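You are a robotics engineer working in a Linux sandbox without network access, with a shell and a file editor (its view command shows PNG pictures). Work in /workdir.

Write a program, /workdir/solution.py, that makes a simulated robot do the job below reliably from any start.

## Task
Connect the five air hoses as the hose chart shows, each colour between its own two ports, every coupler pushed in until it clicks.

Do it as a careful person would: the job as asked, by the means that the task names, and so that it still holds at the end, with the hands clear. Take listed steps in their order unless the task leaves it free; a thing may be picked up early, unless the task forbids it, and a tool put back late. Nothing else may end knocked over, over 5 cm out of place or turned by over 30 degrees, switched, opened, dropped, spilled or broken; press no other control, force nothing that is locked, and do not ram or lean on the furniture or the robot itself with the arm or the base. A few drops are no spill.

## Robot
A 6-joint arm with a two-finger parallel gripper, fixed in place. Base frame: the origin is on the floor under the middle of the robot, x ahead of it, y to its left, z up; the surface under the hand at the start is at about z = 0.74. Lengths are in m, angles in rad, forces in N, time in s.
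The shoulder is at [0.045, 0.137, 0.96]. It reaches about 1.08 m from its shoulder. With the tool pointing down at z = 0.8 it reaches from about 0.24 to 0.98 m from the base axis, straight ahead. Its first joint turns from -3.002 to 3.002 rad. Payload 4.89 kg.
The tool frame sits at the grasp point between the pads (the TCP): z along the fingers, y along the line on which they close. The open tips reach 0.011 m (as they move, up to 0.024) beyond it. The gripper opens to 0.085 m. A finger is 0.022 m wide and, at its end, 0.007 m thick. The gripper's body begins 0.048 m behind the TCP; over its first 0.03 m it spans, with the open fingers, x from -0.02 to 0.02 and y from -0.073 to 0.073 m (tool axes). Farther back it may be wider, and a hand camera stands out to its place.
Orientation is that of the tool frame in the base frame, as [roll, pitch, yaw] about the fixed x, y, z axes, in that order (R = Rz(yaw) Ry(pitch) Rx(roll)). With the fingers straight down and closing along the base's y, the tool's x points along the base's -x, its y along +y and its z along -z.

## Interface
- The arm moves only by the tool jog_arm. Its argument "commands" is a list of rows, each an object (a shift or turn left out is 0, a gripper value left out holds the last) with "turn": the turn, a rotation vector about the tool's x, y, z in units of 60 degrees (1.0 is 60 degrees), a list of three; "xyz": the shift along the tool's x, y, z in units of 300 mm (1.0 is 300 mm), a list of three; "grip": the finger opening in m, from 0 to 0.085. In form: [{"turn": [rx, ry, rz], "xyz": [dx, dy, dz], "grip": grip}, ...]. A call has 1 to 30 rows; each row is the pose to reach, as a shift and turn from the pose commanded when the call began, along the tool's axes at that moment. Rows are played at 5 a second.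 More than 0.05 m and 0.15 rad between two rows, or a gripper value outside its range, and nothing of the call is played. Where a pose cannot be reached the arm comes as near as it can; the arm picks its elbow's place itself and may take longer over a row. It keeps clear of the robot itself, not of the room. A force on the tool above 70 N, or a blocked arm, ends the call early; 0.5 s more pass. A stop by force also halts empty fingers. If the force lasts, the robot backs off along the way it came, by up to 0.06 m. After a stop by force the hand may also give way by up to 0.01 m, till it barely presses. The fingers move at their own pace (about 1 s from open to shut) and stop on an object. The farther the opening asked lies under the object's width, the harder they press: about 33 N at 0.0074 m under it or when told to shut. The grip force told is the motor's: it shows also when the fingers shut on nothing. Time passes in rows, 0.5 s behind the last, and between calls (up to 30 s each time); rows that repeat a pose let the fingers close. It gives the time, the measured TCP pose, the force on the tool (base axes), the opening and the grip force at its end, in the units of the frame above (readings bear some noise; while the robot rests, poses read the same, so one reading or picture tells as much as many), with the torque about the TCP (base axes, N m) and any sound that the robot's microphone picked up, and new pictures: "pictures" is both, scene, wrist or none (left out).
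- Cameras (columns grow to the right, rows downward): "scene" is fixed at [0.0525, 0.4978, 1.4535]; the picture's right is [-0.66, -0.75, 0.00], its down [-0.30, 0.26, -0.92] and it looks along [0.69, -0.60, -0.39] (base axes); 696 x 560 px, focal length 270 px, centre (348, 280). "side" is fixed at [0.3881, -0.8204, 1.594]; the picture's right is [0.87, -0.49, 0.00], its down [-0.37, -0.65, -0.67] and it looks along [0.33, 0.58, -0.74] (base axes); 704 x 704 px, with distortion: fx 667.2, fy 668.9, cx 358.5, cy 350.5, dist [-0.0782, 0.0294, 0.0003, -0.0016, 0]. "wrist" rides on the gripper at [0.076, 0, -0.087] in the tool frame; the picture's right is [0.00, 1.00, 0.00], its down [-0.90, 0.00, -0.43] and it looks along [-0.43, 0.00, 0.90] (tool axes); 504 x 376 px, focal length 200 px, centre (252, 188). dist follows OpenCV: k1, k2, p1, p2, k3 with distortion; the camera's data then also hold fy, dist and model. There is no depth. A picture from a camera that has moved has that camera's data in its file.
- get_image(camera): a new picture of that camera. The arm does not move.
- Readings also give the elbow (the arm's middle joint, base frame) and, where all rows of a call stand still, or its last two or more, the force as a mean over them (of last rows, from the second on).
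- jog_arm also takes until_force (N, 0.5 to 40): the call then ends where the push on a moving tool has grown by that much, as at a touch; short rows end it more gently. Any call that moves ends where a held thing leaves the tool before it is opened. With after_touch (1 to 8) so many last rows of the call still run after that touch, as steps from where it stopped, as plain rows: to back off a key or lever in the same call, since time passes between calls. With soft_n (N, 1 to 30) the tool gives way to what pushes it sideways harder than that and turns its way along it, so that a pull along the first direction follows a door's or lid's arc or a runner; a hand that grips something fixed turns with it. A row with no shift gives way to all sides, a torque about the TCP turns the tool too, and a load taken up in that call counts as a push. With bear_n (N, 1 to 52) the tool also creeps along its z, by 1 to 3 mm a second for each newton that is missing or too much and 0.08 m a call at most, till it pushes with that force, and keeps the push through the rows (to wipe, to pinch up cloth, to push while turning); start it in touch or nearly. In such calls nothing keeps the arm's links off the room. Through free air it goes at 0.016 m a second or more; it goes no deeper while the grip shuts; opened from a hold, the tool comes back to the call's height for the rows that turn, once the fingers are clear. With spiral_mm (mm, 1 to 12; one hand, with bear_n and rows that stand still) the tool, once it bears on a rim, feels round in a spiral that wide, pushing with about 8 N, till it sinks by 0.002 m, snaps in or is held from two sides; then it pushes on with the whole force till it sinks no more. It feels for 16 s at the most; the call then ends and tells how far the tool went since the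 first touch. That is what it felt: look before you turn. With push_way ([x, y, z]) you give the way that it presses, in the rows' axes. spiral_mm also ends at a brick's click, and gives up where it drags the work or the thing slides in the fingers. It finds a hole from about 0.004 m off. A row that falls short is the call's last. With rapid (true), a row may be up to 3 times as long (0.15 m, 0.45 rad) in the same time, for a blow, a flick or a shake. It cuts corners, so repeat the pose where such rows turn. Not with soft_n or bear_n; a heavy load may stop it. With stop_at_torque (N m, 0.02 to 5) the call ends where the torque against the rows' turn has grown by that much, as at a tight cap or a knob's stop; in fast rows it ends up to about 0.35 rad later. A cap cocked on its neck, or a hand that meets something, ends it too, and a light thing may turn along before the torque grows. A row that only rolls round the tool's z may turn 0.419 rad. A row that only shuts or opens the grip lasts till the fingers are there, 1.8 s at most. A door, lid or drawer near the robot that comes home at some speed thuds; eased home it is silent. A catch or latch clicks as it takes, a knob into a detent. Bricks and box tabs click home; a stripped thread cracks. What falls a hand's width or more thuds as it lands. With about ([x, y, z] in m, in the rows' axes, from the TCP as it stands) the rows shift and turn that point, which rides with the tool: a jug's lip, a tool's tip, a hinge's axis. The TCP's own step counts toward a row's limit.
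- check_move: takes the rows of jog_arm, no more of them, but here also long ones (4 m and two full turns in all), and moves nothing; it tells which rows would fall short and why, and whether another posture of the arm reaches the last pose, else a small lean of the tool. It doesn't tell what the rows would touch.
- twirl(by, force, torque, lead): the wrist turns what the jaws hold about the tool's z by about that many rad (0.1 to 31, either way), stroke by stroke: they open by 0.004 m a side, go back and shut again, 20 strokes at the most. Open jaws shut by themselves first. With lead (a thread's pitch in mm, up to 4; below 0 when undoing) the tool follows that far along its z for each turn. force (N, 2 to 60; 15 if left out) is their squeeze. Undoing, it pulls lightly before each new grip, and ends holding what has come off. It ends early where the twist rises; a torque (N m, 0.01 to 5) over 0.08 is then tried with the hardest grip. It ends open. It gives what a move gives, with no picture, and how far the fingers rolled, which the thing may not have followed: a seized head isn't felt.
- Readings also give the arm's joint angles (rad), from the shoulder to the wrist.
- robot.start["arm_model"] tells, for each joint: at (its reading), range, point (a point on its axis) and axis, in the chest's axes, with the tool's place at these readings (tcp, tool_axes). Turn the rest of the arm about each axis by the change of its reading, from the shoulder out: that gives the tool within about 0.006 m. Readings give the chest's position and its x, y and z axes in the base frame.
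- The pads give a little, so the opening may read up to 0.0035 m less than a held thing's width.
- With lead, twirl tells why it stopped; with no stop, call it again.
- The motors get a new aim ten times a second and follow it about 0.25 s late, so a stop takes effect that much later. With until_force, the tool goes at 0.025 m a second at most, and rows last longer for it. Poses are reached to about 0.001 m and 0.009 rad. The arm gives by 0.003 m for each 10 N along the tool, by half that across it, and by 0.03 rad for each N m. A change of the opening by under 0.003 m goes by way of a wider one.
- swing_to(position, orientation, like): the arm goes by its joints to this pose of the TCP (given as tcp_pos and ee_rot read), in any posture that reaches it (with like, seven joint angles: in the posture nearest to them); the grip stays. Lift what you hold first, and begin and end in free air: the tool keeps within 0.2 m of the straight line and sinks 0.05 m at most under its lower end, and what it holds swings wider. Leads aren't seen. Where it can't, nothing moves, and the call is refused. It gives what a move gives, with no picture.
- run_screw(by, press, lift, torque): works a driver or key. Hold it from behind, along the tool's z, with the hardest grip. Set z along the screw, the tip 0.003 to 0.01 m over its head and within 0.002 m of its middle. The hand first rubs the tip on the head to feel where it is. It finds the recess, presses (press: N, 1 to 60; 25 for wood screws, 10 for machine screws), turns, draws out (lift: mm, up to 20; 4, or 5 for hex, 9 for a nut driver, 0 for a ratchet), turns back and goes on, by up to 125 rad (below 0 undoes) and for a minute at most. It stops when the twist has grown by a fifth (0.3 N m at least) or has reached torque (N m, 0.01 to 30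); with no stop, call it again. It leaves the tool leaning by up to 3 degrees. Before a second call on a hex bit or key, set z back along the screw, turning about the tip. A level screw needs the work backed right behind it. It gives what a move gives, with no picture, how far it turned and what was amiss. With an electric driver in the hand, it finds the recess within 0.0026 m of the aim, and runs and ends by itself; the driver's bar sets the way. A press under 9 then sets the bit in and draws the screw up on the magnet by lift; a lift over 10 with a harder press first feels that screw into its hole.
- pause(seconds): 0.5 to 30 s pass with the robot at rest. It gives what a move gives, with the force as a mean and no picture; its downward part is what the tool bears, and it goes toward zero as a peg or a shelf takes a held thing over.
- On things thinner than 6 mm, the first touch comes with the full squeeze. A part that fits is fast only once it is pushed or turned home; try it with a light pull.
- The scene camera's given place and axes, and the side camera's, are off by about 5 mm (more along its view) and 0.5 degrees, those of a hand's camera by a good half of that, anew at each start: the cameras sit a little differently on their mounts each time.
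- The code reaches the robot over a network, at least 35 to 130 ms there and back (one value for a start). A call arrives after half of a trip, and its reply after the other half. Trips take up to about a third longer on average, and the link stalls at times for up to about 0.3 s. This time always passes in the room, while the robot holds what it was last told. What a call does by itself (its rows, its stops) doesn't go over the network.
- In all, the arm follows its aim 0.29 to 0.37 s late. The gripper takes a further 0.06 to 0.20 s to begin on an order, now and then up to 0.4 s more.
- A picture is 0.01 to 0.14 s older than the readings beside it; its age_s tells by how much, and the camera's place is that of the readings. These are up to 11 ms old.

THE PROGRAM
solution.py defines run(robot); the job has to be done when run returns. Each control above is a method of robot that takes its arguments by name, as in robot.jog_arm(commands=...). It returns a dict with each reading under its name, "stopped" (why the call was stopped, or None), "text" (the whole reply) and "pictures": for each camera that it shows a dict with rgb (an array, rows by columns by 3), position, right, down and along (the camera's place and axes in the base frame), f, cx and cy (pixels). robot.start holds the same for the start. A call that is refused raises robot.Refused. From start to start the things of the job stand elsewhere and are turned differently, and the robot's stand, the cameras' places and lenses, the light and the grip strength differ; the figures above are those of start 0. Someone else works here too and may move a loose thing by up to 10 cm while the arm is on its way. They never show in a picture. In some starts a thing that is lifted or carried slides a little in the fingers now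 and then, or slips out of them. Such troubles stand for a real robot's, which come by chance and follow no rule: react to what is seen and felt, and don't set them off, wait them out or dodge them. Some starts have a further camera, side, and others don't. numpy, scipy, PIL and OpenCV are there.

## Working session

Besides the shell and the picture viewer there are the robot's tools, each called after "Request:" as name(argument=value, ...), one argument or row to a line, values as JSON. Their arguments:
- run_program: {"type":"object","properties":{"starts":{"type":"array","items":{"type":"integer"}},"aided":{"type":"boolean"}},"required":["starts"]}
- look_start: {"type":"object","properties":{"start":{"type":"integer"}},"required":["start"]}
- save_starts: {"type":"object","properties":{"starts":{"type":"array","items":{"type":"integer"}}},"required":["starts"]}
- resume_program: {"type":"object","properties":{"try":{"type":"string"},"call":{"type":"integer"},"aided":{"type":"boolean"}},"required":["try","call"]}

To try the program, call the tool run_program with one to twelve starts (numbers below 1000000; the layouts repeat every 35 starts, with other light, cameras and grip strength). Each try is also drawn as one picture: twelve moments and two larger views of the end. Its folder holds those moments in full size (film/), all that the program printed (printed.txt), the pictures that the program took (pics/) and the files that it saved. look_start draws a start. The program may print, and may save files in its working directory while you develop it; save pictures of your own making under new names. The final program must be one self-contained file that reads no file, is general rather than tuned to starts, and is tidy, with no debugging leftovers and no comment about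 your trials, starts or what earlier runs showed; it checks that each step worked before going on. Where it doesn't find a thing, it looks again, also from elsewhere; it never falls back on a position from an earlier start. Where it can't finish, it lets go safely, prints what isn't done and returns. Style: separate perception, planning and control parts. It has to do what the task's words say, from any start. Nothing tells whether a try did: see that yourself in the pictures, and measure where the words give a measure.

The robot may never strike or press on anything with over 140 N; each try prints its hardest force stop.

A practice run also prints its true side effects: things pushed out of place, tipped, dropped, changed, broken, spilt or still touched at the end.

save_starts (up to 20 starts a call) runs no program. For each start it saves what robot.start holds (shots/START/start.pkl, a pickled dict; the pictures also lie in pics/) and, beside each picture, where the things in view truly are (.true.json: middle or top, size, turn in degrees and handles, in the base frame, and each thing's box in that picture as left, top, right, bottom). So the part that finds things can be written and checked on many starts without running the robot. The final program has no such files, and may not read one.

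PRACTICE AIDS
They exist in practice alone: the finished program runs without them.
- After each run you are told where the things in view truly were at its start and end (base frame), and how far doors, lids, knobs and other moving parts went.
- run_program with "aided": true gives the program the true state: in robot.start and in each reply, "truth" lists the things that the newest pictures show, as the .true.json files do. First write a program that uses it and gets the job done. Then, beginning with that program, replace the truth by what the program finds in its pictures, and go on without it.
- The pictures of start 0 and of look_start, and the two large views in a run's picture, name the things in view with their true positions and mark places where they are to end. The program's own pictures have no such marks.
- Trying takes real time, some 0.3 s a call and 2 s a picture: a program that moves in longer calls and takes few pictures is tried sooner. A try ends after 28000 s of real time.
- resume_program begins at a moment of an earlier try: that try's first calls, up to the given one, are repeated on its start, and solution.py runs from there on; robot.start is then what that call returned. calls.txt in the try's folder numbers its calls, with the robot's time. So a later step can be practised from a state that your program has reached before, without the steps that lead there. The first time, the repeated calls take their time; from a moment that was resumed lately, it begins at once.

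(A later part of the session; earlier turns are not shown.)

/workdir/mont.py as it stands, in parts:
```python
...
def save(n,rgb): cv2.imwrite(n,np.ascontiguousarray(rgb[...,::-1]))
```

Request:
run_program(
  starts=[3524,3525,3526,3527,3528,3529,3530,3531,3532,3533,3534],
)

```text
start 3524: the program ran to its end; ended at 1019 s after 599 calls; force stops 0; side effects: none; picture: runs/047_start3524/film.png
truly, at the start (base frame, m): blue hose middle [0.522, -0.12, 0.744]; blue coupler middle [0.466, 0.023, 0.747], turned -164.0 degrees; blue coupler middle [0.577, -0.264, 0.747], turned -163.0 degrees; red hose middle [0.783, -0.11, 0.743]; red coupler middle [0.822, 0.094, 0.747], turned 168.0 degrees; red coupler middle [0.742, -0.315, 0.747], turned 167.0 degrees; yellow hose middle [0.695, -0.184, 0.743]; yellow coupler middle [0.686, 0.109, 0.747], turned 180.0 degrees; yellow coupler middle [0.701, -0.478, 0.747], turned -180.0 degrees; green hose middle [0.511, -0.244, 0.745]; green coupler middle [0.54, -0.063, 0.748], turned -107.0 degrees; green coupler middle [0.499, -0.427, 0.747], turned 176.0 degrees; black hose middle [0.765, -0.25, 0.745]; black coupler middle [0.731, -0.059, 0.748], turned -65.0 degrees; black coupler middle [0.756, -0.448, 0.747], turned 172.0 degrees
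truly, at the end (base frame, m): blue hose middle [0.647, -0.138, 0.885]; blue coupler middle [0.626, -0.1, 0.805], turned 0.0 degrees; blue coupler middle [0.627, -0.168, 0.805], turned -163.0 degrees; red hose middle [0.659, -0.108, 0.886]; red coupler middle [0.627, 0.01, 0.805], turned 0.0 degrees; red coupler middle [0.626, -0.204, 0.805], turned 139.0 degrees; yellow hose middle [0.654, -0.061, 0.904]; yellow coupler middle [0.626, -0.276, 0.805], turned 0.0 degrees; yellow coupler middle [0.627, 0.12, 0.805], turned -172.0 degrees; green hose middle [0.642, -0.304, 0.896]; green coupler middle [0.627, -0.24, 0.805], turned 146.0 degrees; green coupler middle [0.627, -0.385, 0.805], turned 90.0 degrees; black hose middle [0.659, -0.405, 0.893]; black coupler middle [0.626, -0.495, 0.806], turned 1.0 degrees; black coupler middle [0.627, -0.312, 0.805], turned -179.0 degrees

start 3525: the program ran to its end; ended at 1041 s after 609 calls; force stops 0; side effects: none; picture: runs/047_start3525/film.png
truly, at the start (base frame, m): blue hose middle [0.615, -0.005, 0.744]; blue coupler middle [0.642, 0.146, 0.747], turned 171.0 degrees; blue coupler middle [0.586, -0.156, 0.747], turned 170.0 degrees; red hose middle [0.849, 0.023, 0.743]; red coupler middle [0.853, 0.232, 0.747], turned 175.0 degrees; red coupler middle [0.85, -0.185, 0.747], turned 180.0 degrees; yellow hose middle [0.838, -0.166, 0.743]; yellow coupler middle [0.813, 0.127, 0.747], turned -178.0 degrees; yellow coupler middle [0.861, -0.458, 0.747], turned -178.0 degrees; green hose middle [0.625, -0.129, 0.745]; green coupler middle [0.594, 0.052, 0.748], turned -78.0 degrees; green coupler middle [0.644, -0.311, 0.747], turned -175.0 degrees; black hose middle [0.894, -0.153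, 0.743]; black coupler middle [0.909, 0.045, 0.747], turned 174.0 degrees; black coupler middle [0.878, -0.351, 0.747], turned 174.0 degrees
truly, at the end (base frame, m): blue hose middle [0.735, -0.02, 0.886]; blue coupler middle [0.726, 0.0, 0.805], turned 44.0 degrees; blue coupler middle [0.727, -0.068, 0.805], turned -179.0 degrees; red hose middle [0.753, -0.009, 0.895]; red coupler middle [0.727, 0.11, 0.805], turned 0.0 degrees; red coupler middle [0.727, -0.104, 0.805], turned 135.0 degrees; yellow hose middle [0.755, 0.037, 0.909]; yellow coupler middle [0.727, -0.176, 0.805], turned 1.0 degrees; yellow coupler middle [0.727, 0.22, 0.805], turned -169.0 degrees; green hose middle [0.743, -0.201, 0.896]; green coupler middle [0.727, -0.14, 0.805], turned 0.0 degrees; green coupler middle [0.727, -0.285, 0.805], turned -135.0 degrees; black hose middle [0.745, -0.314, 0.899]; black coupler middle [0.727, -0.212, 0.805], turned 0.0 degrees; black coupler middle [0.727, -0.395, 0.805], turned 136.0 degrees

start 3526: the program ran to its end; ended at 1036 s after 598 calls; force stops 0; side effects: none; picture: runs/047_start3526/film.png
truly, at the start (base frame, m): blue hose middle [0.516, -0.175, 0.745]; blue coupler middle [0.484, -0.025, 0.747], turned -171.0 degrees; blue coupler middle [0.547, -0.326, 0.748], turned -79.0 degrees; red hose middle [0.784, -0.086, 0.745]; red coupler middle [0.838, 0.115, 0.748], turned -17.0 degrees; red coupler middle [0.743, -0.29, 0.748], turned 171.0 degrees; yellow hose middle [0.733, -0.269, 0.744]; yellow coupler middle [0.786, 0.019, 0.748], turned -135.0 degrees; yellow coupler middle [0.666, -0.554, 0.747], turned 164.0 degrees; green hose middle [0.531, -0.29, 0.744]; green coupler middle [0.568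, -0.11, 0.747], turned 167.0 degrees; green coupler middle [0.492, -0.469, 0.747], turned 167.0 degrees; black hose middle [0.825, -0.259, 0.743]; black coupler middle [0.846, -0.061, 0.747], turned 172.0 degrees; black coupler middle [0.802, -0.456, 0.747], turned 172.0 degrees
truly, at the end (base frame, m): blue hose middle [0.644, -0.137, 0.885]; blue coupler middle [0.626, -0.1, 0.805], turned -1.0 degrees; blue coupler middle [0.627, -0.168, 0.805], turned 178.0 degrees; red hose middle [0.66, -0.102, 0.891]; red coupler middle [0.627, 0.01, 0.805], turned -1.0 degrees; red coupler middle [0.627, -0.204, 0.805], turned 137.0 degrees; yellow hose middle [0.628, -0.099, 0.864]; yellow coupler middle [0.627, 0.12, 0.805], turned 5.0 degrees; yellow coupler middle [0.627, -0.276, 0.805], turned 136.0 degrees; green hose middle [0.639, -0.301, 0.897]; green coupler middle [0.627, -0.24, 0.805], turned 34.0 degrees; green coupler middle [0.627, -0.385, 0.805], turned -179.0 degrees; black hose middle [0.642, -0.414, 0.9]; black coupler middle [0.627, -0.312, 0.805], turned -1.0 degrees; black coupler middle [0.626, -0.495, 0.806], turned 135.0 degrees

start 3527: the program ran to its end; ended at 980 s after 600 calls; force stops 0; side effects: none; picture: runs/047_start3527/film.png
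truly, at the start (base frame, m): blue hose middle [0.654, -0.248, 0.744]; blue coupler middle [0.647, -0.095, 0.747], turned -177.0 degrees; blue coupler middle [0.661, -0.402, 0.747], turned -177.0 degrees; red hose middle [0.87, -0.199, 0.745]; red coupler middle [0.888, 0.008, 0.747], turned 172.0 degrees; red coupler middle [0.846, -0.406, 0.752], turned -157.0 degrees; yellow hose middle [0.829, -0.225, 0.743]; yellow coupler middle [0.849, 0.066, 0.747], turned 178.0 degrees; yellow coupler middle [0.799, -0.516, 0.747], turned -174.0 degrees; green hose middle [0.566, -0.348, 0.744]; green coupler middle [0.54, -0.166, 0.747], turned -173.0 degrees; green coupler middle [0.59, -0.53, 0.747], turned -173.0 degrees; black hose middle [0.822, -0.314, 0.745]; black coupler middle [0.763, -0.124, 0.747], turned -163.0 degrees; black coupler middle [0.886, -0.501, 0.747], turned -166.0 degrees
truly, at the end (base frame, m): blue hose middle [0.738, -0.192, 0.888]; blue coupler middle [0.726, -0.15, 0.805], turned -1.0 degrees; blue coupler middle [0.727, -0.218, 0.806], turned 149.0 degrees; red hose middle [0.755, -0.158, 0.895]; red coupler middle [0.727, -0.04, 0.805], turned 0.0 degrees; red coupler middle [0.727, -0.254, 0.805], turned 136.0 degrees; yellow hose middle [0.704, -0.129, 0.807]; yellow coupler middle [0.727, -0.326, 0.805], turned 1.0 degrees; yellow coupler middle [0.727, 0.07, 0.805], turned -135.0 degrees; green hose middle [0.736, -0.352, 0.897]; green coupler middle [0.727, -0.29, 0.805], turned 69.0 degrees; green coupler middle [0.727, -0.435, 0.805], turned -180.0 degrees; black hose middle [0.747, -0.441, 0.897]; black coupler middle [0.726, -0.362, 0.805], turned 44.0 degrees; black coupler middle [0.727, -0.545, 0.805], turned -179.0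 degrees

start 3528: the program ran to its end; ended at 1026 s after 602 calls; force stops 0; side effects: none; picture: runs/047_start3528/film.png
truly, at the start (base frame, m): blue hose middle [0.523, -0.088, 0.744]; blue coupler middle [0.512, 0.065, 0.747], turned -175.0 degrees; blue coupler middle [0.532, -0.241, 0.747], turned -175.0 degrees; red hose middle [0.807, -0.153, 0.747]; red coupler middle [0.832, 0.054, 0.747], turned 168.0 degrees; red coupler middle [0.754, -0.353, 0.748], turned -111.0 degrees; yellow hose middle [0.801, -0.231, 0.745]; yellow coupler middle [0.773, 0.061, 0.747], turned -175.0 degrees; yellow coupler middle [0.851, -0.521, 0.747], turned 7.0 degrees; green hose middle [0.555, -0.182, 0.744]; green coupler middle [0.574, 0.0, 0.747], turned 174.0 degrees; green coupler middle [0.534, -0.365, 0.747], turned 173.0 degrees; black hose middle [0.827, -0.256, 0.746]; black coupler middle [0.856, -0.059, 0.748], turned -97.0 degrees; black coupler middle [0.793, -0.451, 0.747], turned -35.0 degrees
truly, at the end (base frame, m): blue hose middle [0.694, -0.092, 0.884]; blue coupler middle [0.676, -0.05, 0.805], turned 0.0 degrees; blue coupler middle [0.677, -0.118, 0.805], turned 141.0 degrees; red hose middle [0.708, -0.059, 0.889]; red coupler middle [0.677, 0.06, 0.805], turned 1.0 degrees; red coupler middle [0.677, -0.154, 0.805], turned 138.0 degrees; yellow hose middle [0.691, -0.01, 0.89]; yellow coupler middle [0.677, -0.226, 0.805], turned -90.0 degrees; yellow coupler middle [0.677, 0.17, 0.805], turned -46.0 degrees; green hose middle [0.693, -0.25, 0.895]; green coupler middle [0.677, -0.19, 0.805], turned 49.0 degrees; green coupler middle [0.677, -0.335, 0.805], turned -179.0 degrees; black hose middle [0.692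, -0.361, 0.9]; black coupler middle [0.677, -0.262, 0.805], turned 180.0 degrees; black coupler middle [0.676, -0.445, 0.805], turned -74.0 degrees

start 3529: the program ran to its end; ended at 1028 s after 621 calls; force stops 0; side effects: none; picture: runs/047_start3529/film.png
truly, at the start (base frame, m): blue hose middle [0.526, -0.244, 0.744]; blue coupler middle [0.545, -0.092, 0.747], turned 174.0 degrees; blue coupler middle [0.507, -0.396, 0.747], turned 174.0 degrees; red hose middle [0.77, -0.264, 0.746]; red coupler middle [0.801, -0.058, 0.747], turned 169.0 degrees; red coupler middle [0.739, -0.47, 0.747], turned -171.0 degrees; yellow hose middle [0.771, -0.341, 0.743]; yellow coupler middle [0.746, -0.048, 0.747], turned -178.0 degrees; yellow coupler middle [0.795, -0.633, 0.747], turned -174.0 degrees; green hose middle [0.544, -0.387, 0.744]; green coupler middle [0.558, -0.204, 0.747], turned 175.0 degrees; green coupler middle [0.527, -0.57, 0.747], turned 175.0 degrees; black hose middle [0.789, -0.337, 0.747]; black coupler middle [0.719, -0.152, 0.748], turned -25.0 degrees; black coupler middle [0.832, -0.529, 0.747], turned -179.0 degrees
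truly, at the end (base frame, m): blue hose middle [0.684, -0.22, 0.886]; blue coupler middle [0.676, -0.2, 0.805], turned 44.0 degrees; blue coupler middle [0.677, -0.268, 0.805], turned -179.0 degrees; red hose middle [0.694, -0.208, 0.899]; red coupler middle [0.676, -0.09, 0.805], turned 45.0 degrees; red coupler middle [0.677, -0.304, 0.805], turned 68.0 degrees; yellow hose middle [0.672, -0.165, 0.854]; yellow coupler middle [0.676, -0.376, 0.805], turned 1.0 degrees; yellow coupler middle [0.677, 0.02, 0.805], turned -135.0 degrees; green hose middle [0.687, -0.401, 0.897]; green coupler middle [0.677, -0.34, 0.805], turned 46.0 degrees; green coupler middle [0.676, -0.485, 0.805], turned -179.0 degrees; black hose middle [0.696, -0.491, 0.898]; black coupler middle [0.677, -0.412, 0.805], turned 47.0 degrees; black coupler middle [0.677, -0.595, 0.805], turned -179.0 degrees

start 3530: the program ran to its end; ended at 1472 s after 854 calls; force stops 0; side effects: none; picture: runs/047_start3530/film.png
truly, at the start (base frame, m): blue hose middle [0.566, -0.12, 0.744]; blue coupler middle [0.539, 0.031, 0.747], turned -169.0 degrees; blue coupler middle [0.593, -0.271, 0.747], turned -169.0 degrees; red hose middle [0.817, -0.132, 0.743]; red coupler middle [0.814, 0.076, 0.747], turned 174.0 degrees; red coupler middle [0.831, -0.341, 0.747], turned -179.0 degrees; yellow hose middle [0.766, -0.267, 0.746]; yellow coupler middle [0.76, 0.022, 0.747], turned 177.0 degrees; yellow coupler middle [0.834, -0.549, 0.747], turned 16.0 degrees; green hose middle [0.616, -0.226, 0.744]; green coupler middle [0.618, -0.043, 0.747], turned 179.0 degrees; green coupler middle [0.612, -0.41, 0.747], turned 179.0 degrees; black hose middle [0.757,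 -0.334, 0.754]; black coupler middle [0.687, -0.162, 0.803], turned 125.0 degrees; black coupler middle [0.791, -0.527, 0.747], turned -87.0 degrees
truly, at the end (base frame, m): blue hose middle [0.686, -0.092, 0.887]; blue coupler middle [0.676, -0.05, 0.805], turned 1.0 degrees; blue coupler middle [0.677, -0.118, 0.805], turned 136.0 degrees; red hose middle [0.706, -0.055, 0.893]; red coupler middle [0.677, 0.06, 0.805], turned 0.0 degrees; red coupler middle [0.677, -0.154, 0.805], turned 136.0 degrees; yellow hose middle [0.66, -0.019, 0.832]; yellow coupler middle [0.676, -0.226, 0.805], turned 90.0 degrees; yellow coupler middle [0.677, 0.17, 0.805], turned 134.0 degrees; green hose middle [0.681, -0.255, 0.898]; green coupler middle [0.677, -0.19, 0.805], turned 135.0 degrees; green coupler middle [0.677, -0.335, 0.805], turned 90.0 degrees; black hose middle [0.696, -0.341, 0.898]; black coupler middle [0.677, -0.262, 0.805], turned 38.0 degrees; black coupler middle [0.677, -0.445, 0.805], turned -178.0 degrees

start 3531: the program ran to its end; ended at 1059 s after 613 calls; force stops 0; side effects: none; picture: runs/047_start3531/film.png
truly, at the start (base frame, m): blue hose middle [0.658, -0.153, 0.744]; blue coupler middle [0.654, 0.0, 0.747], turned -178.0 degrees; blue coupler middle [0.662, -0.307, 0.747], turned -178.0 degrees; red hose middle [0.875, -0.139, 0.743]; red coupler middle [0.9, 0.068, 0.747], turned 171.0 degrees; red coupler middle [0.85, -0.346, 0.747], turned 171.0 degrees; yellow hose middle [0.826, -0.199, 0.743]; yellow coupler middle [0.839, 0.095, 0.747], turned 175.0 degrees; yellow coupler middle [0.81, -0.492, 0.747], turned 176.0 degrees; green hose middle [0.591, -0.353, 0.744]; green coupler middle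 [0.543, -0.175, 0.747], turned -165.0 degrees; green coupler middle [0.637, -0.53, 0.747], turned -165.0 degrees; black hose middle [0.912, -0.235, 0.743]; black coupler middle [0.915, -0.037, 0.747], turned 177.0 degrees; black coupler middle [0.907, -0.434, 0.747], turned 177.0 degrees
truly, at the end (base frame, m): blue hose middle [0.741, -0.19, 0.887]; blue coupler middle [0.726, -0.15, 0.805], turned -1.0 degrees; blue coupler middle [0.727, -0.218, 0.805], turned 179.0 degrees; red hose middle [0.748, -0.159, 0.898]; red coupler middle [0.727, -0.04, 0.805], turned 0.0 degrees; red coupler middle [0.727, -0.254, 0.805], turned 136.0 degrees; yellow hose middle [0.747, -0.109, 0.906]; yellow coupler middle [0.727, -0.326, 0.805], turned 0.0 degrees; yellow coupler middle [0.727, 0.07, 0.805], turned -167.0 degrees; green hose middle [0.742, -0.351, 0.896]; green coupler middle [0.727, -0.29, 0.805], turned 44.0 degrees; green coupler middle [0.727, -0.435, 0.805], turned -179.0 degrees; black hose middle [0.746, -0.465, 0.899]; black coupler middle [0.727, -0.362, 0.805], turned 0.0 degrees; black coupler middle [0.727, -0.545, 0.806], turned 135.0 degrees

start 3532: the program ran to its end; ended at 1045 s after 607 calls; force stops 0; side effects: none; picture: runs/047_start3532/film.png
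truly, at the start (base frame, m): blue hose middle [0.563, -0.141, 0.744]; blue coupler middle [0.556, 0.012, 0.747], turned -178.0 degrees; blue coupler middle [0.568, -0.294, 0.747], turned -179.0 degrees; red hose middle [0.862, -0.049, 0.744]; red coupler middle [0.893, 0.157, 0.747], turned 159.0 degrees; red coupler middle [0.828, -0.255, 0.753], turned 151.0 degrees; yellow hose middle [0.826, -0.15, 0.743]; yellow coupler middle [0.8, 0.142, 0.747], turned 180.0 degrees; yellow coupler middle [0.849, -0.443, 0.747], turned 177.0 degrees; green hose middle [0.586, -0.238, 0.744]; green coupler middle [0.617, -0.057, 0.747], turned 170.0 degrees; green coupler middle [0.554, -0.419, 0.747], turned 170.0 degrees; black hose middle [0.81, -0.166, 0.743]; black coupler middle [0.784, 0.031, 0.747], turned -176.0 degrees; black coupler middle [0.82, -0.364, 0.747], turned 173.0 degrees
truly, at the end (base frame, m): blue hose middle [0.739, -0.093, 0.887]; blue coupler middle [0.726, -0.05, 0.805], turned 0.0 degrees; blue coupler middle [0.727, -0.118, 0.805], turned 138.0 degrees; red hose middle [0.758, -0.062, 0.888]; red coupler middle [0.727, 0.06, 0.805], turned -45.0 degrees; red coupler middle [0.727, -0.154, 0.805], turned -178.0 degrees; yellow hose middle [0.748, -0.008, 0.901]; yellow coupler middle [0.727, -0.226, 0.805], turned 0.0 degrees; yellow coupler middle [0.727, 0.17, 0.805], turned -140.0 degrees; green hose middle [0.742, -0.25, 0.896]; green coupler middle [0.727, -0.19, 0.805], turned 43.0 degrees; green coupler middle [0.727, -0.335, 0.805], turned 180.0 degrees; black hose middle [0.751, -0.341, 0.896]; black coupler middle [0.727, -0.262, 0.805], turned 46.0 degrees; black coupler middle [0.727, -0.445, 0.805], turned -179.0 degrees

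start 3533: the program ran to its end; ended at 1201 s after 706 calls; force stops 0; side effects: none; picture: runs/047_start3533/film.png
truly, at the start (base frame, m): blue hose middle [0.633, -0.115, 0.746]; blue coupler middle [0.62, 0.038, 0.747], turned 179.0 degrees; blue coupler middle [0.645, -0.268, 0.748], turned -88.0 degrees; red hose middle [0.933, -0.098, 0.743]; red coupler middle [0.954, 0.109, 0.747], turned 172.0 degrees; red coupler middle [0.91, -0.306, 0.747], turned 172.0 degrees; yellow hose middle [0.892, -0.296, 0.743]; yellow coupler middle [0.856, -0.005, 0.747], turned -177.0 degrees; yellow coupler middle [0.926, -0.587, 0.747], turned -176.0 degrees; green hose middle [0.636, -0.194, 0.744]; green coupler middle [0.665, -0.014, 0.747], turned 173.0 degrees; green coupler middle [0.603, -0.375, 0.747], turned 172.0 degrees; black hose middle [0.854, -0.378, 0.744]; black coupler middle [0.866, -0.18, 0.747], turned 174.0 degrees; black coupler middle [0.836, -0.576, 0.747], turned 173.0 degrees
truly, at the end (base frame, m): blue hose middle [0.786, -0.142, 0.888]; blue coupler middle [0.776, -0.1, 0.805], turned 0.0 degrees; blue coupler middle [0.777, -0.168, 0.805], turned 151.0 degrees; red hose middle [0.81, -0.109, 0.887]; red coupler middle [0.777, 0.01, 0.805], turned 0.0 degrees; red coupler middle [0.777, -0.204, 0.805], turned 139.0 degrees; yellow hose middle [0.768, -0.078, 0.844]; yellow coupler middle [0.776, -0.276, 0.805], turned 0.0 degrees; yellow coupler middle [0.777, 0.12, 0.805], turned 135.0 degrees; green hose middle [0.792, -0.302, 0.897]; green coupler middle [0.777, -0.24, 0.805], turned 57.0 degrees; green coupler middle [0.777, -0.385, 0.805], turned -178.0 degrees; black hose middle [0.801, -0.391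, 0.895]; black coupler middle [0.777, -0.312, 0.805], turned 45.0 degrees; black coupler middle [0.777, -0.495, 0.805], turned 179.0 degrees

start 3534: the program ran to its end; ended at 1021 s after 634 calls; force stops 0; side effects: none; picture: runs/047_start3534/film.png
truly, at the start (base frame, m): blue hose middle [0.611, -0.086, 0.744]; blue coupler middle [0.564, 0.06, 0.747], turned -164.0 degrees; blue coupler middle [0.668, -0.228, 0.747], turned -155.0 degrees; red hose middle [0.871, -0.053, 0.743]; red coupler middle [0.887, 0.155, 0.747], turned 173.0 degrees; red coupler middle [0.853, -0.261, 0.747], turned 173.0 degrees; yellow hose middle [0.814, -0.188, 0.743]; yellow coupler middle [0.819, 0.105, 0.747], turned 177.0 degrees; yellow coupler middle [0.808, -0.482, 0.747], turned 177.0 degrees; green hose middle [0.64, -0.306, 0.744]; green coupler middle [0.56, -0.142, 0.747], turned -153.0 degrees; green coupler middle [0.695, -0.481, 0.747], turned -170.0 degrees; black hose middle [0.92, -0.208, 0.743]; black coupler middle [0.928, -0.009, 0.747], turned 175.0 degrees; black coupler middle [0.91, -0.406, 0.747], turned 176.0 degrees
truly, at the end (base frame, m): blue hose middle [0.736, -0.02, 0.886]; blue coupler middle [0.726, 0.0, 0.805], turned 44.0 degrees; blue coupler middle [0.727, -0.068, 0.805], turned -179.0 degrees; red hose middle [0.757, -0.009, 0.894]; red coupler middle [0.727, 0.11, 0.805], turned 0.0 degrees; red coupler middle [0.727, -0.104, 0.805], turned 133.0 degrees; yellow hose middle [0.756, 0.036, 0.91]; yellow coupler middle [0.727, -0.176, 0.805], turned 0.0 degrees; yellow coupler middle [0.727, 0.22, 0.805], turned 179.0 degrees; green hose middle [0.744, -0.222, 0.895]; green coupler middle [0.727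, -0.14, 0.805], turned -1.0 degrees; green coupler middle [0.727, -0.285, 0.805], turned 135.0 degrees; black hose middle [0.74, -0.314, 0.9]; black coupler middle [0.727, -0.212, 0.805], turned -1.0 degrees; black coupler middle [0.726, -0.395, 0.805], turned 135.0 degrees
```

```bash
cd /workdir; cat runs/047_start*/printed.txt; python3 ce.py runs/047_start*; head -12 runs/047_start3530/calls.txt | cut -c1-260; grep -il "thud" runs/04[4-7]_*/calls.txt | head
python3 - <<'E'
from PIL import Image, ImageDraw
W=Image.new('RGB',(1500,1120))
for i,s in enumerate(range(3525,3535)):
    import glob
    im=Image.open(sorted(glob.glob(f'/workdir/runs/047_start{s}/film/*.png'))[-1]).convert('RGB')
    w,h=im.size; im=im.crop((int(.36*w),int(.3*h),int(.96*w),int(.82*h))).resize((500,280) if 0 else (375,260))
    ImageDraw.Draw(im).text((4,4),str(s),fill='yellow'); W.paste(im,(i%4*375,i//4*260))
W.crop((0,0,1500,780)).save('/workdir/v/ends_047.png')
E
```

```text
runs/047_start3524 0 mm -0 deg  match 0.99
runs/047_start3525 0 mm -0 deg  match 0.79
runs/047_start3526 0 mm -0 deg  match 0.70
runs/047_start3527 0 mm 0 deg  match 0.95
runs/047_start3528 0 mm 0 deg  match 0.69
runs/047_start3529 0 mm 0 deg  match 0.83
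runs/047_start3530 0 mm -0 deg  match 0.84
runs/047_start3531 0 mm -0 deg  match 0.71
runs/047_start3532 0 mm 0 deg  match 0.84
runs/047_start3533 0 mm 0 deg  match 0.86
runs/047_start3534 0 mm 0 deg  match 0.74
1 2.7 s jog_arm
2 3.8 s pause
3 4.0 s get_image
4 7.2 s jog_arm
5 8.4 s pause
6 8.5 s get_image
7 11.6 s jog_arm
8 12.8 s pause
9 12.9 s get_image
10 16.7 s jog_arm
11 17.9 s pause
12 18.0 s get_image
```

View /workdir/runs/047_start3530/film.png

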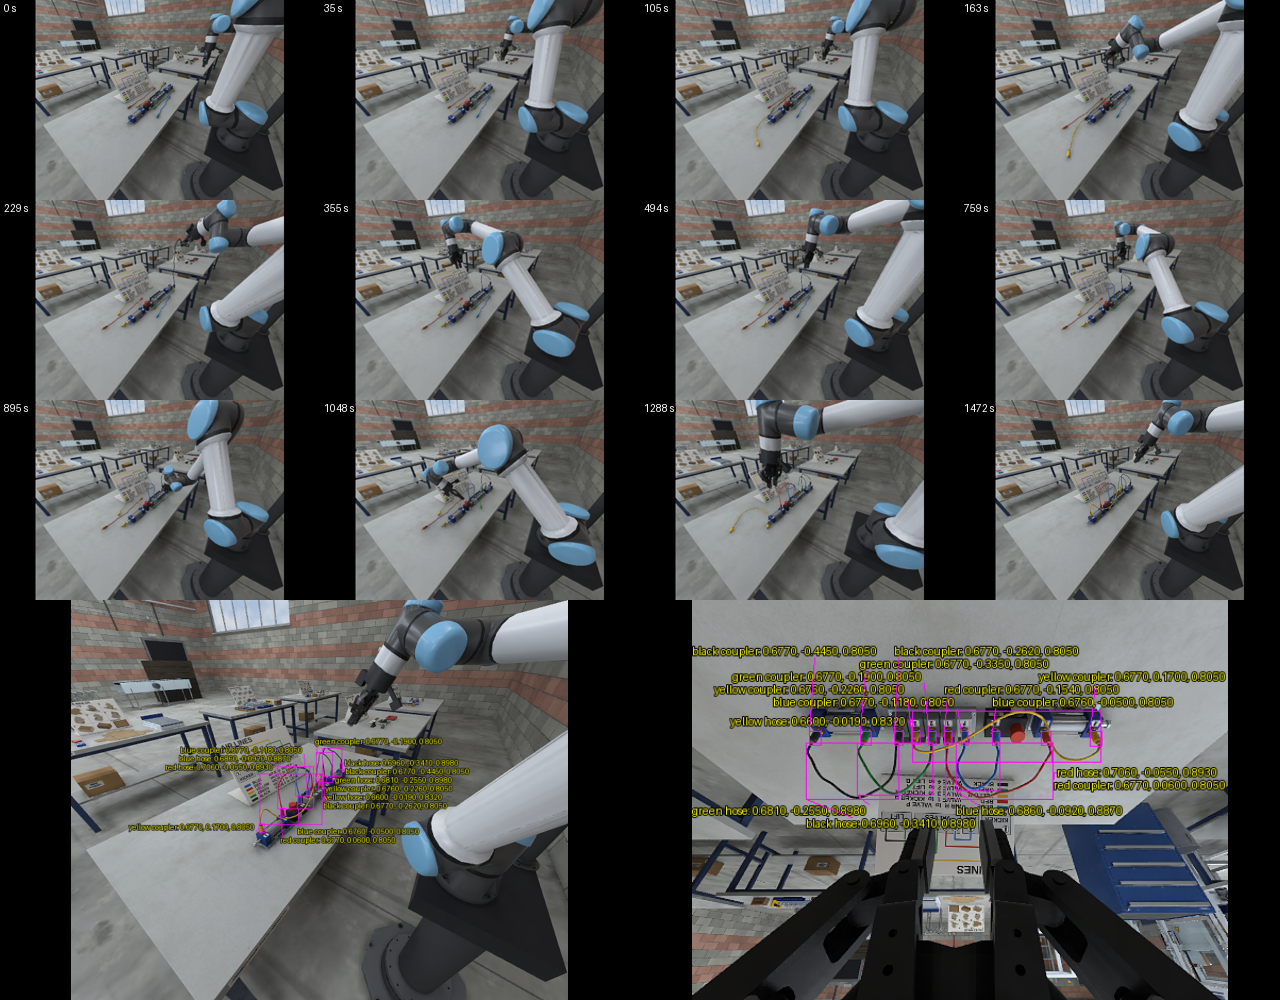

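View /workdir/v/ends_047.png

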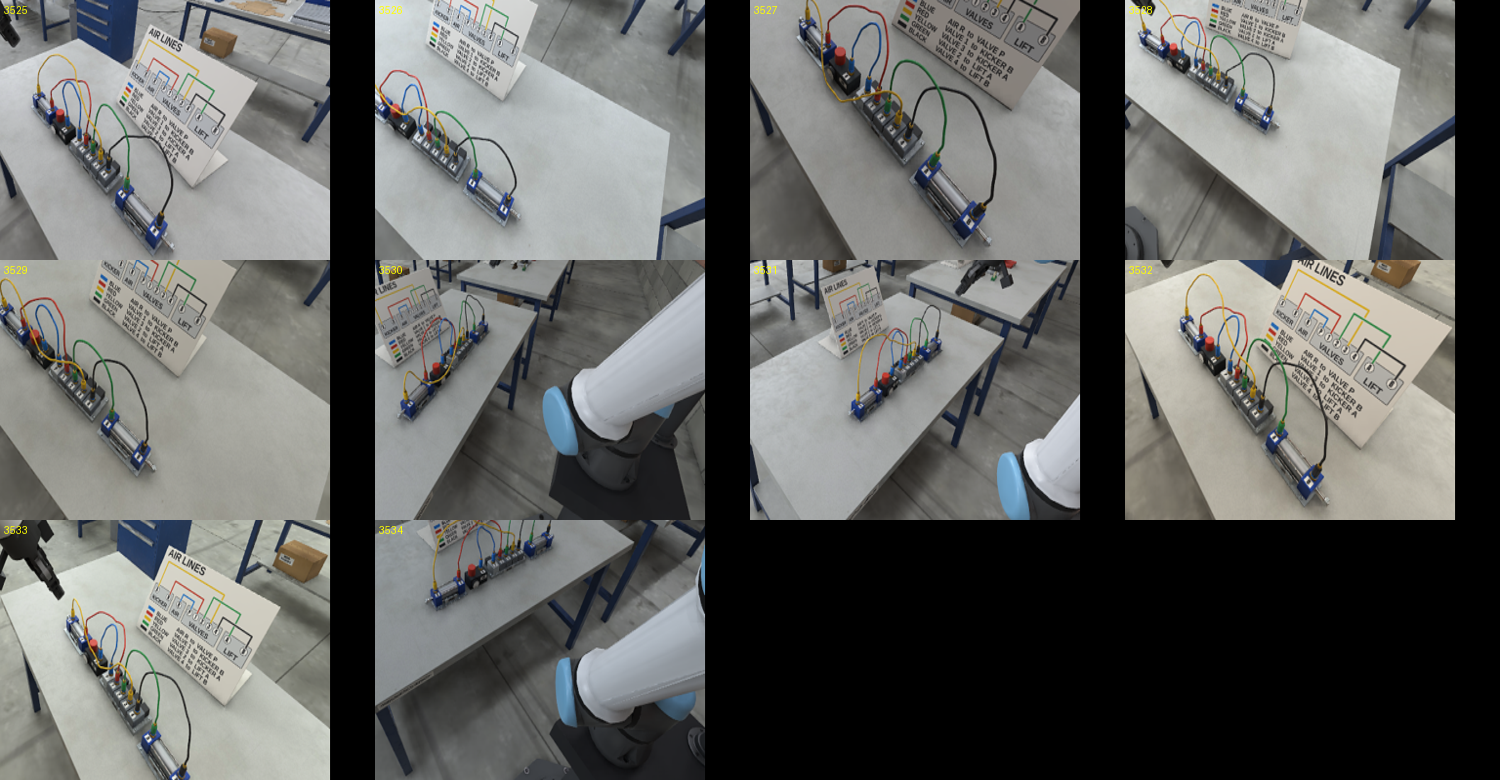

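```bash
cd /workdir && cmp solution.py runs/047_start3534/solution.py && cmp solution.py runs/044_start3015/solution.py && echo "same file as tried"; python3 lint.py; grep -nE "open\(|pickle|truth|\.load\(|imwrite|\.save\(|print\(|TODO|debug|sleep" solution.py; sed -n 1,62p solution.py; grep -nE "^\s*#" solution.py | grep -v -- "----\|====" | cut -c1-170
```

```text
same file as tried
used once: []
unknown attrs: []
2036:            print("Not done: no hose is connected.")
2040:                print(f"Not done: the {colour} hose is not connected to {PORT_NAMES[port]}.")
2042:            print("Not done: the hose chart is not back in its place.")
2050:        print(f"Stopped: {trouble}")
"""Connect five air hoses to the ports that the hose chart names.

Everything is located with the wrist camera. Hoses that lie behind the row of ports are first towed
out past its end. Then each hose is lifted by one coupler, laid along the front of the row and plugged
in at both ends. A coupler is gripped at a slant, so that the hand can stand it upright and push it
into its port from the front, under the hoses that stand already.

The parts of this file: the things and their measures, perception, planning, control, and the job.
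"""
from collections import Counter, defaultdict, namedtuple
from functools import cached_property, lru_cache
from itertools import product
from operator import attrgetter

import cv2
import numpy as np
from scipy import ndimage
from scipy.optimize import least_squares, minimize
from scipy.sparse import csgraph
from scipy.spatial import cKDTree
from scipy.spatial.transform import Rotation

# ======================================================================================
# The things and their measures (lengths in m)
# ======================================================================================

COLOURS = ("blue", "red", "yellow", "green", "black")
PORT_NAMES = ("KICKER A", "KICKER B", "AIR R", "VALVE P", "VALVE 1", "VALVE 2", "VALVE 3",
              "VALVE 4", "LIFT A", "LIFT B")
HOSE_LENGTH = {"blue": 0.26, "red": 0.37, "yellow": 0.54, "green": 0.32, "black": 0.35}
HOSE_RADIUS = 0.0025
NOMINAL_TABLE = 0.74

# The rig's own frame: u along the row from port KICKER A, v across it to the chart, w up.
PORT_HEIGHT = 0.0564
PORTS = np.array([(u, -0.0009 * (u == 0.220), PORT_HEIGHT) for u in
                  (0.0, 0.110, 0.220, 0.288, 0.324, 0.360, 0.396, 0.432, 0.505, 0.615)])
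TABLE_TOP = np.array([(-0.36, 1.01), (-0.255, 0.51), (-0.01, 0.0)])
ROW = np.array([(-0.014, 0.629), (-0.028, 0.015), (0.0, 0.048)])
KNOB_TOP = np.array([0.171, -0.001, 0.072])
RIG_BOXES = 1e-3 * np.array([
    (-14, 124, -28, 15, 0, 48), (-18, 128, -39, 27, 0, 4), (-48, -14, -14, 2, 17, 35),
    (25, 85, -37, -28, 0, 20), (491, 629, -28, 15, 0, 48), (487, 633, -39, 27, 0, 4),
    (629, 663, -14, 2, 17, 35), (530, 590, -37, -28, 0, 20), (145, 238, -30, 15, 0, 48),
    (155, 187, -17, 15, 48, 73), (154, 188, -42, -30, 8, 42), (271, 449, -32, 15, 0, 48),
    (273, 447, 15, 42, 0, 44), (261, 459, -34, 42, 0, 15),
] + [(u - 7, u + 7, -7, 7, 48, 56) for u in 1e3 * PORTS[:, 0]]).reshape(-1, 3, 2)

# A coupler, measured back from the tip of its nipple.
NIPPLE_END, BODY_FLAT_END, BODY_END, NUT_END = 0.011, 0.0355, 0.039, 0.0445
NIPPLE_RADIUS, BODY_RADIUS, NUT_RADIUS = 0.0033, 0.0075, 0.0043
GRIP_AT = 0.025
SEATED_DEPTH = 0.011

UP = np.array([0.0, 0.0, 1.0])
FINGERS_DOWN = np.diag([-1.0, 1.0, -1.0])

Pose = namedtuple("Pose", "p R")
Coupler = namedtuple("Coupler", "colour tip axis score")


def unit(v):
24:# The things and their measures (lengths in m)
34:# The rig's own frame: u along the row from port KICKER A, v across it to the chart, w up.
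49:# A coupler, measured back from the tip of its nipple.
176:# Perception
451:# How much of the red, green and blue light each hose takes away.
571:# The stretches of a coupler and its hose: from, to, radius, whether of brass.
773:# Planning
946:# How far toward its corner the chart is pushed, and what share of the way back. A push near the middle
947:# takes the other corner along, so it is kept short.
950:# In the rig's frame: the line in front of the row from which ports are approached, the lane behind
951:# the row, and for hoses fetched from there, where the leading end is put and which way it points.
956:# Eye and target in the rig's frame, and the hand's heading.
1476:# Control
1575:# The job
```

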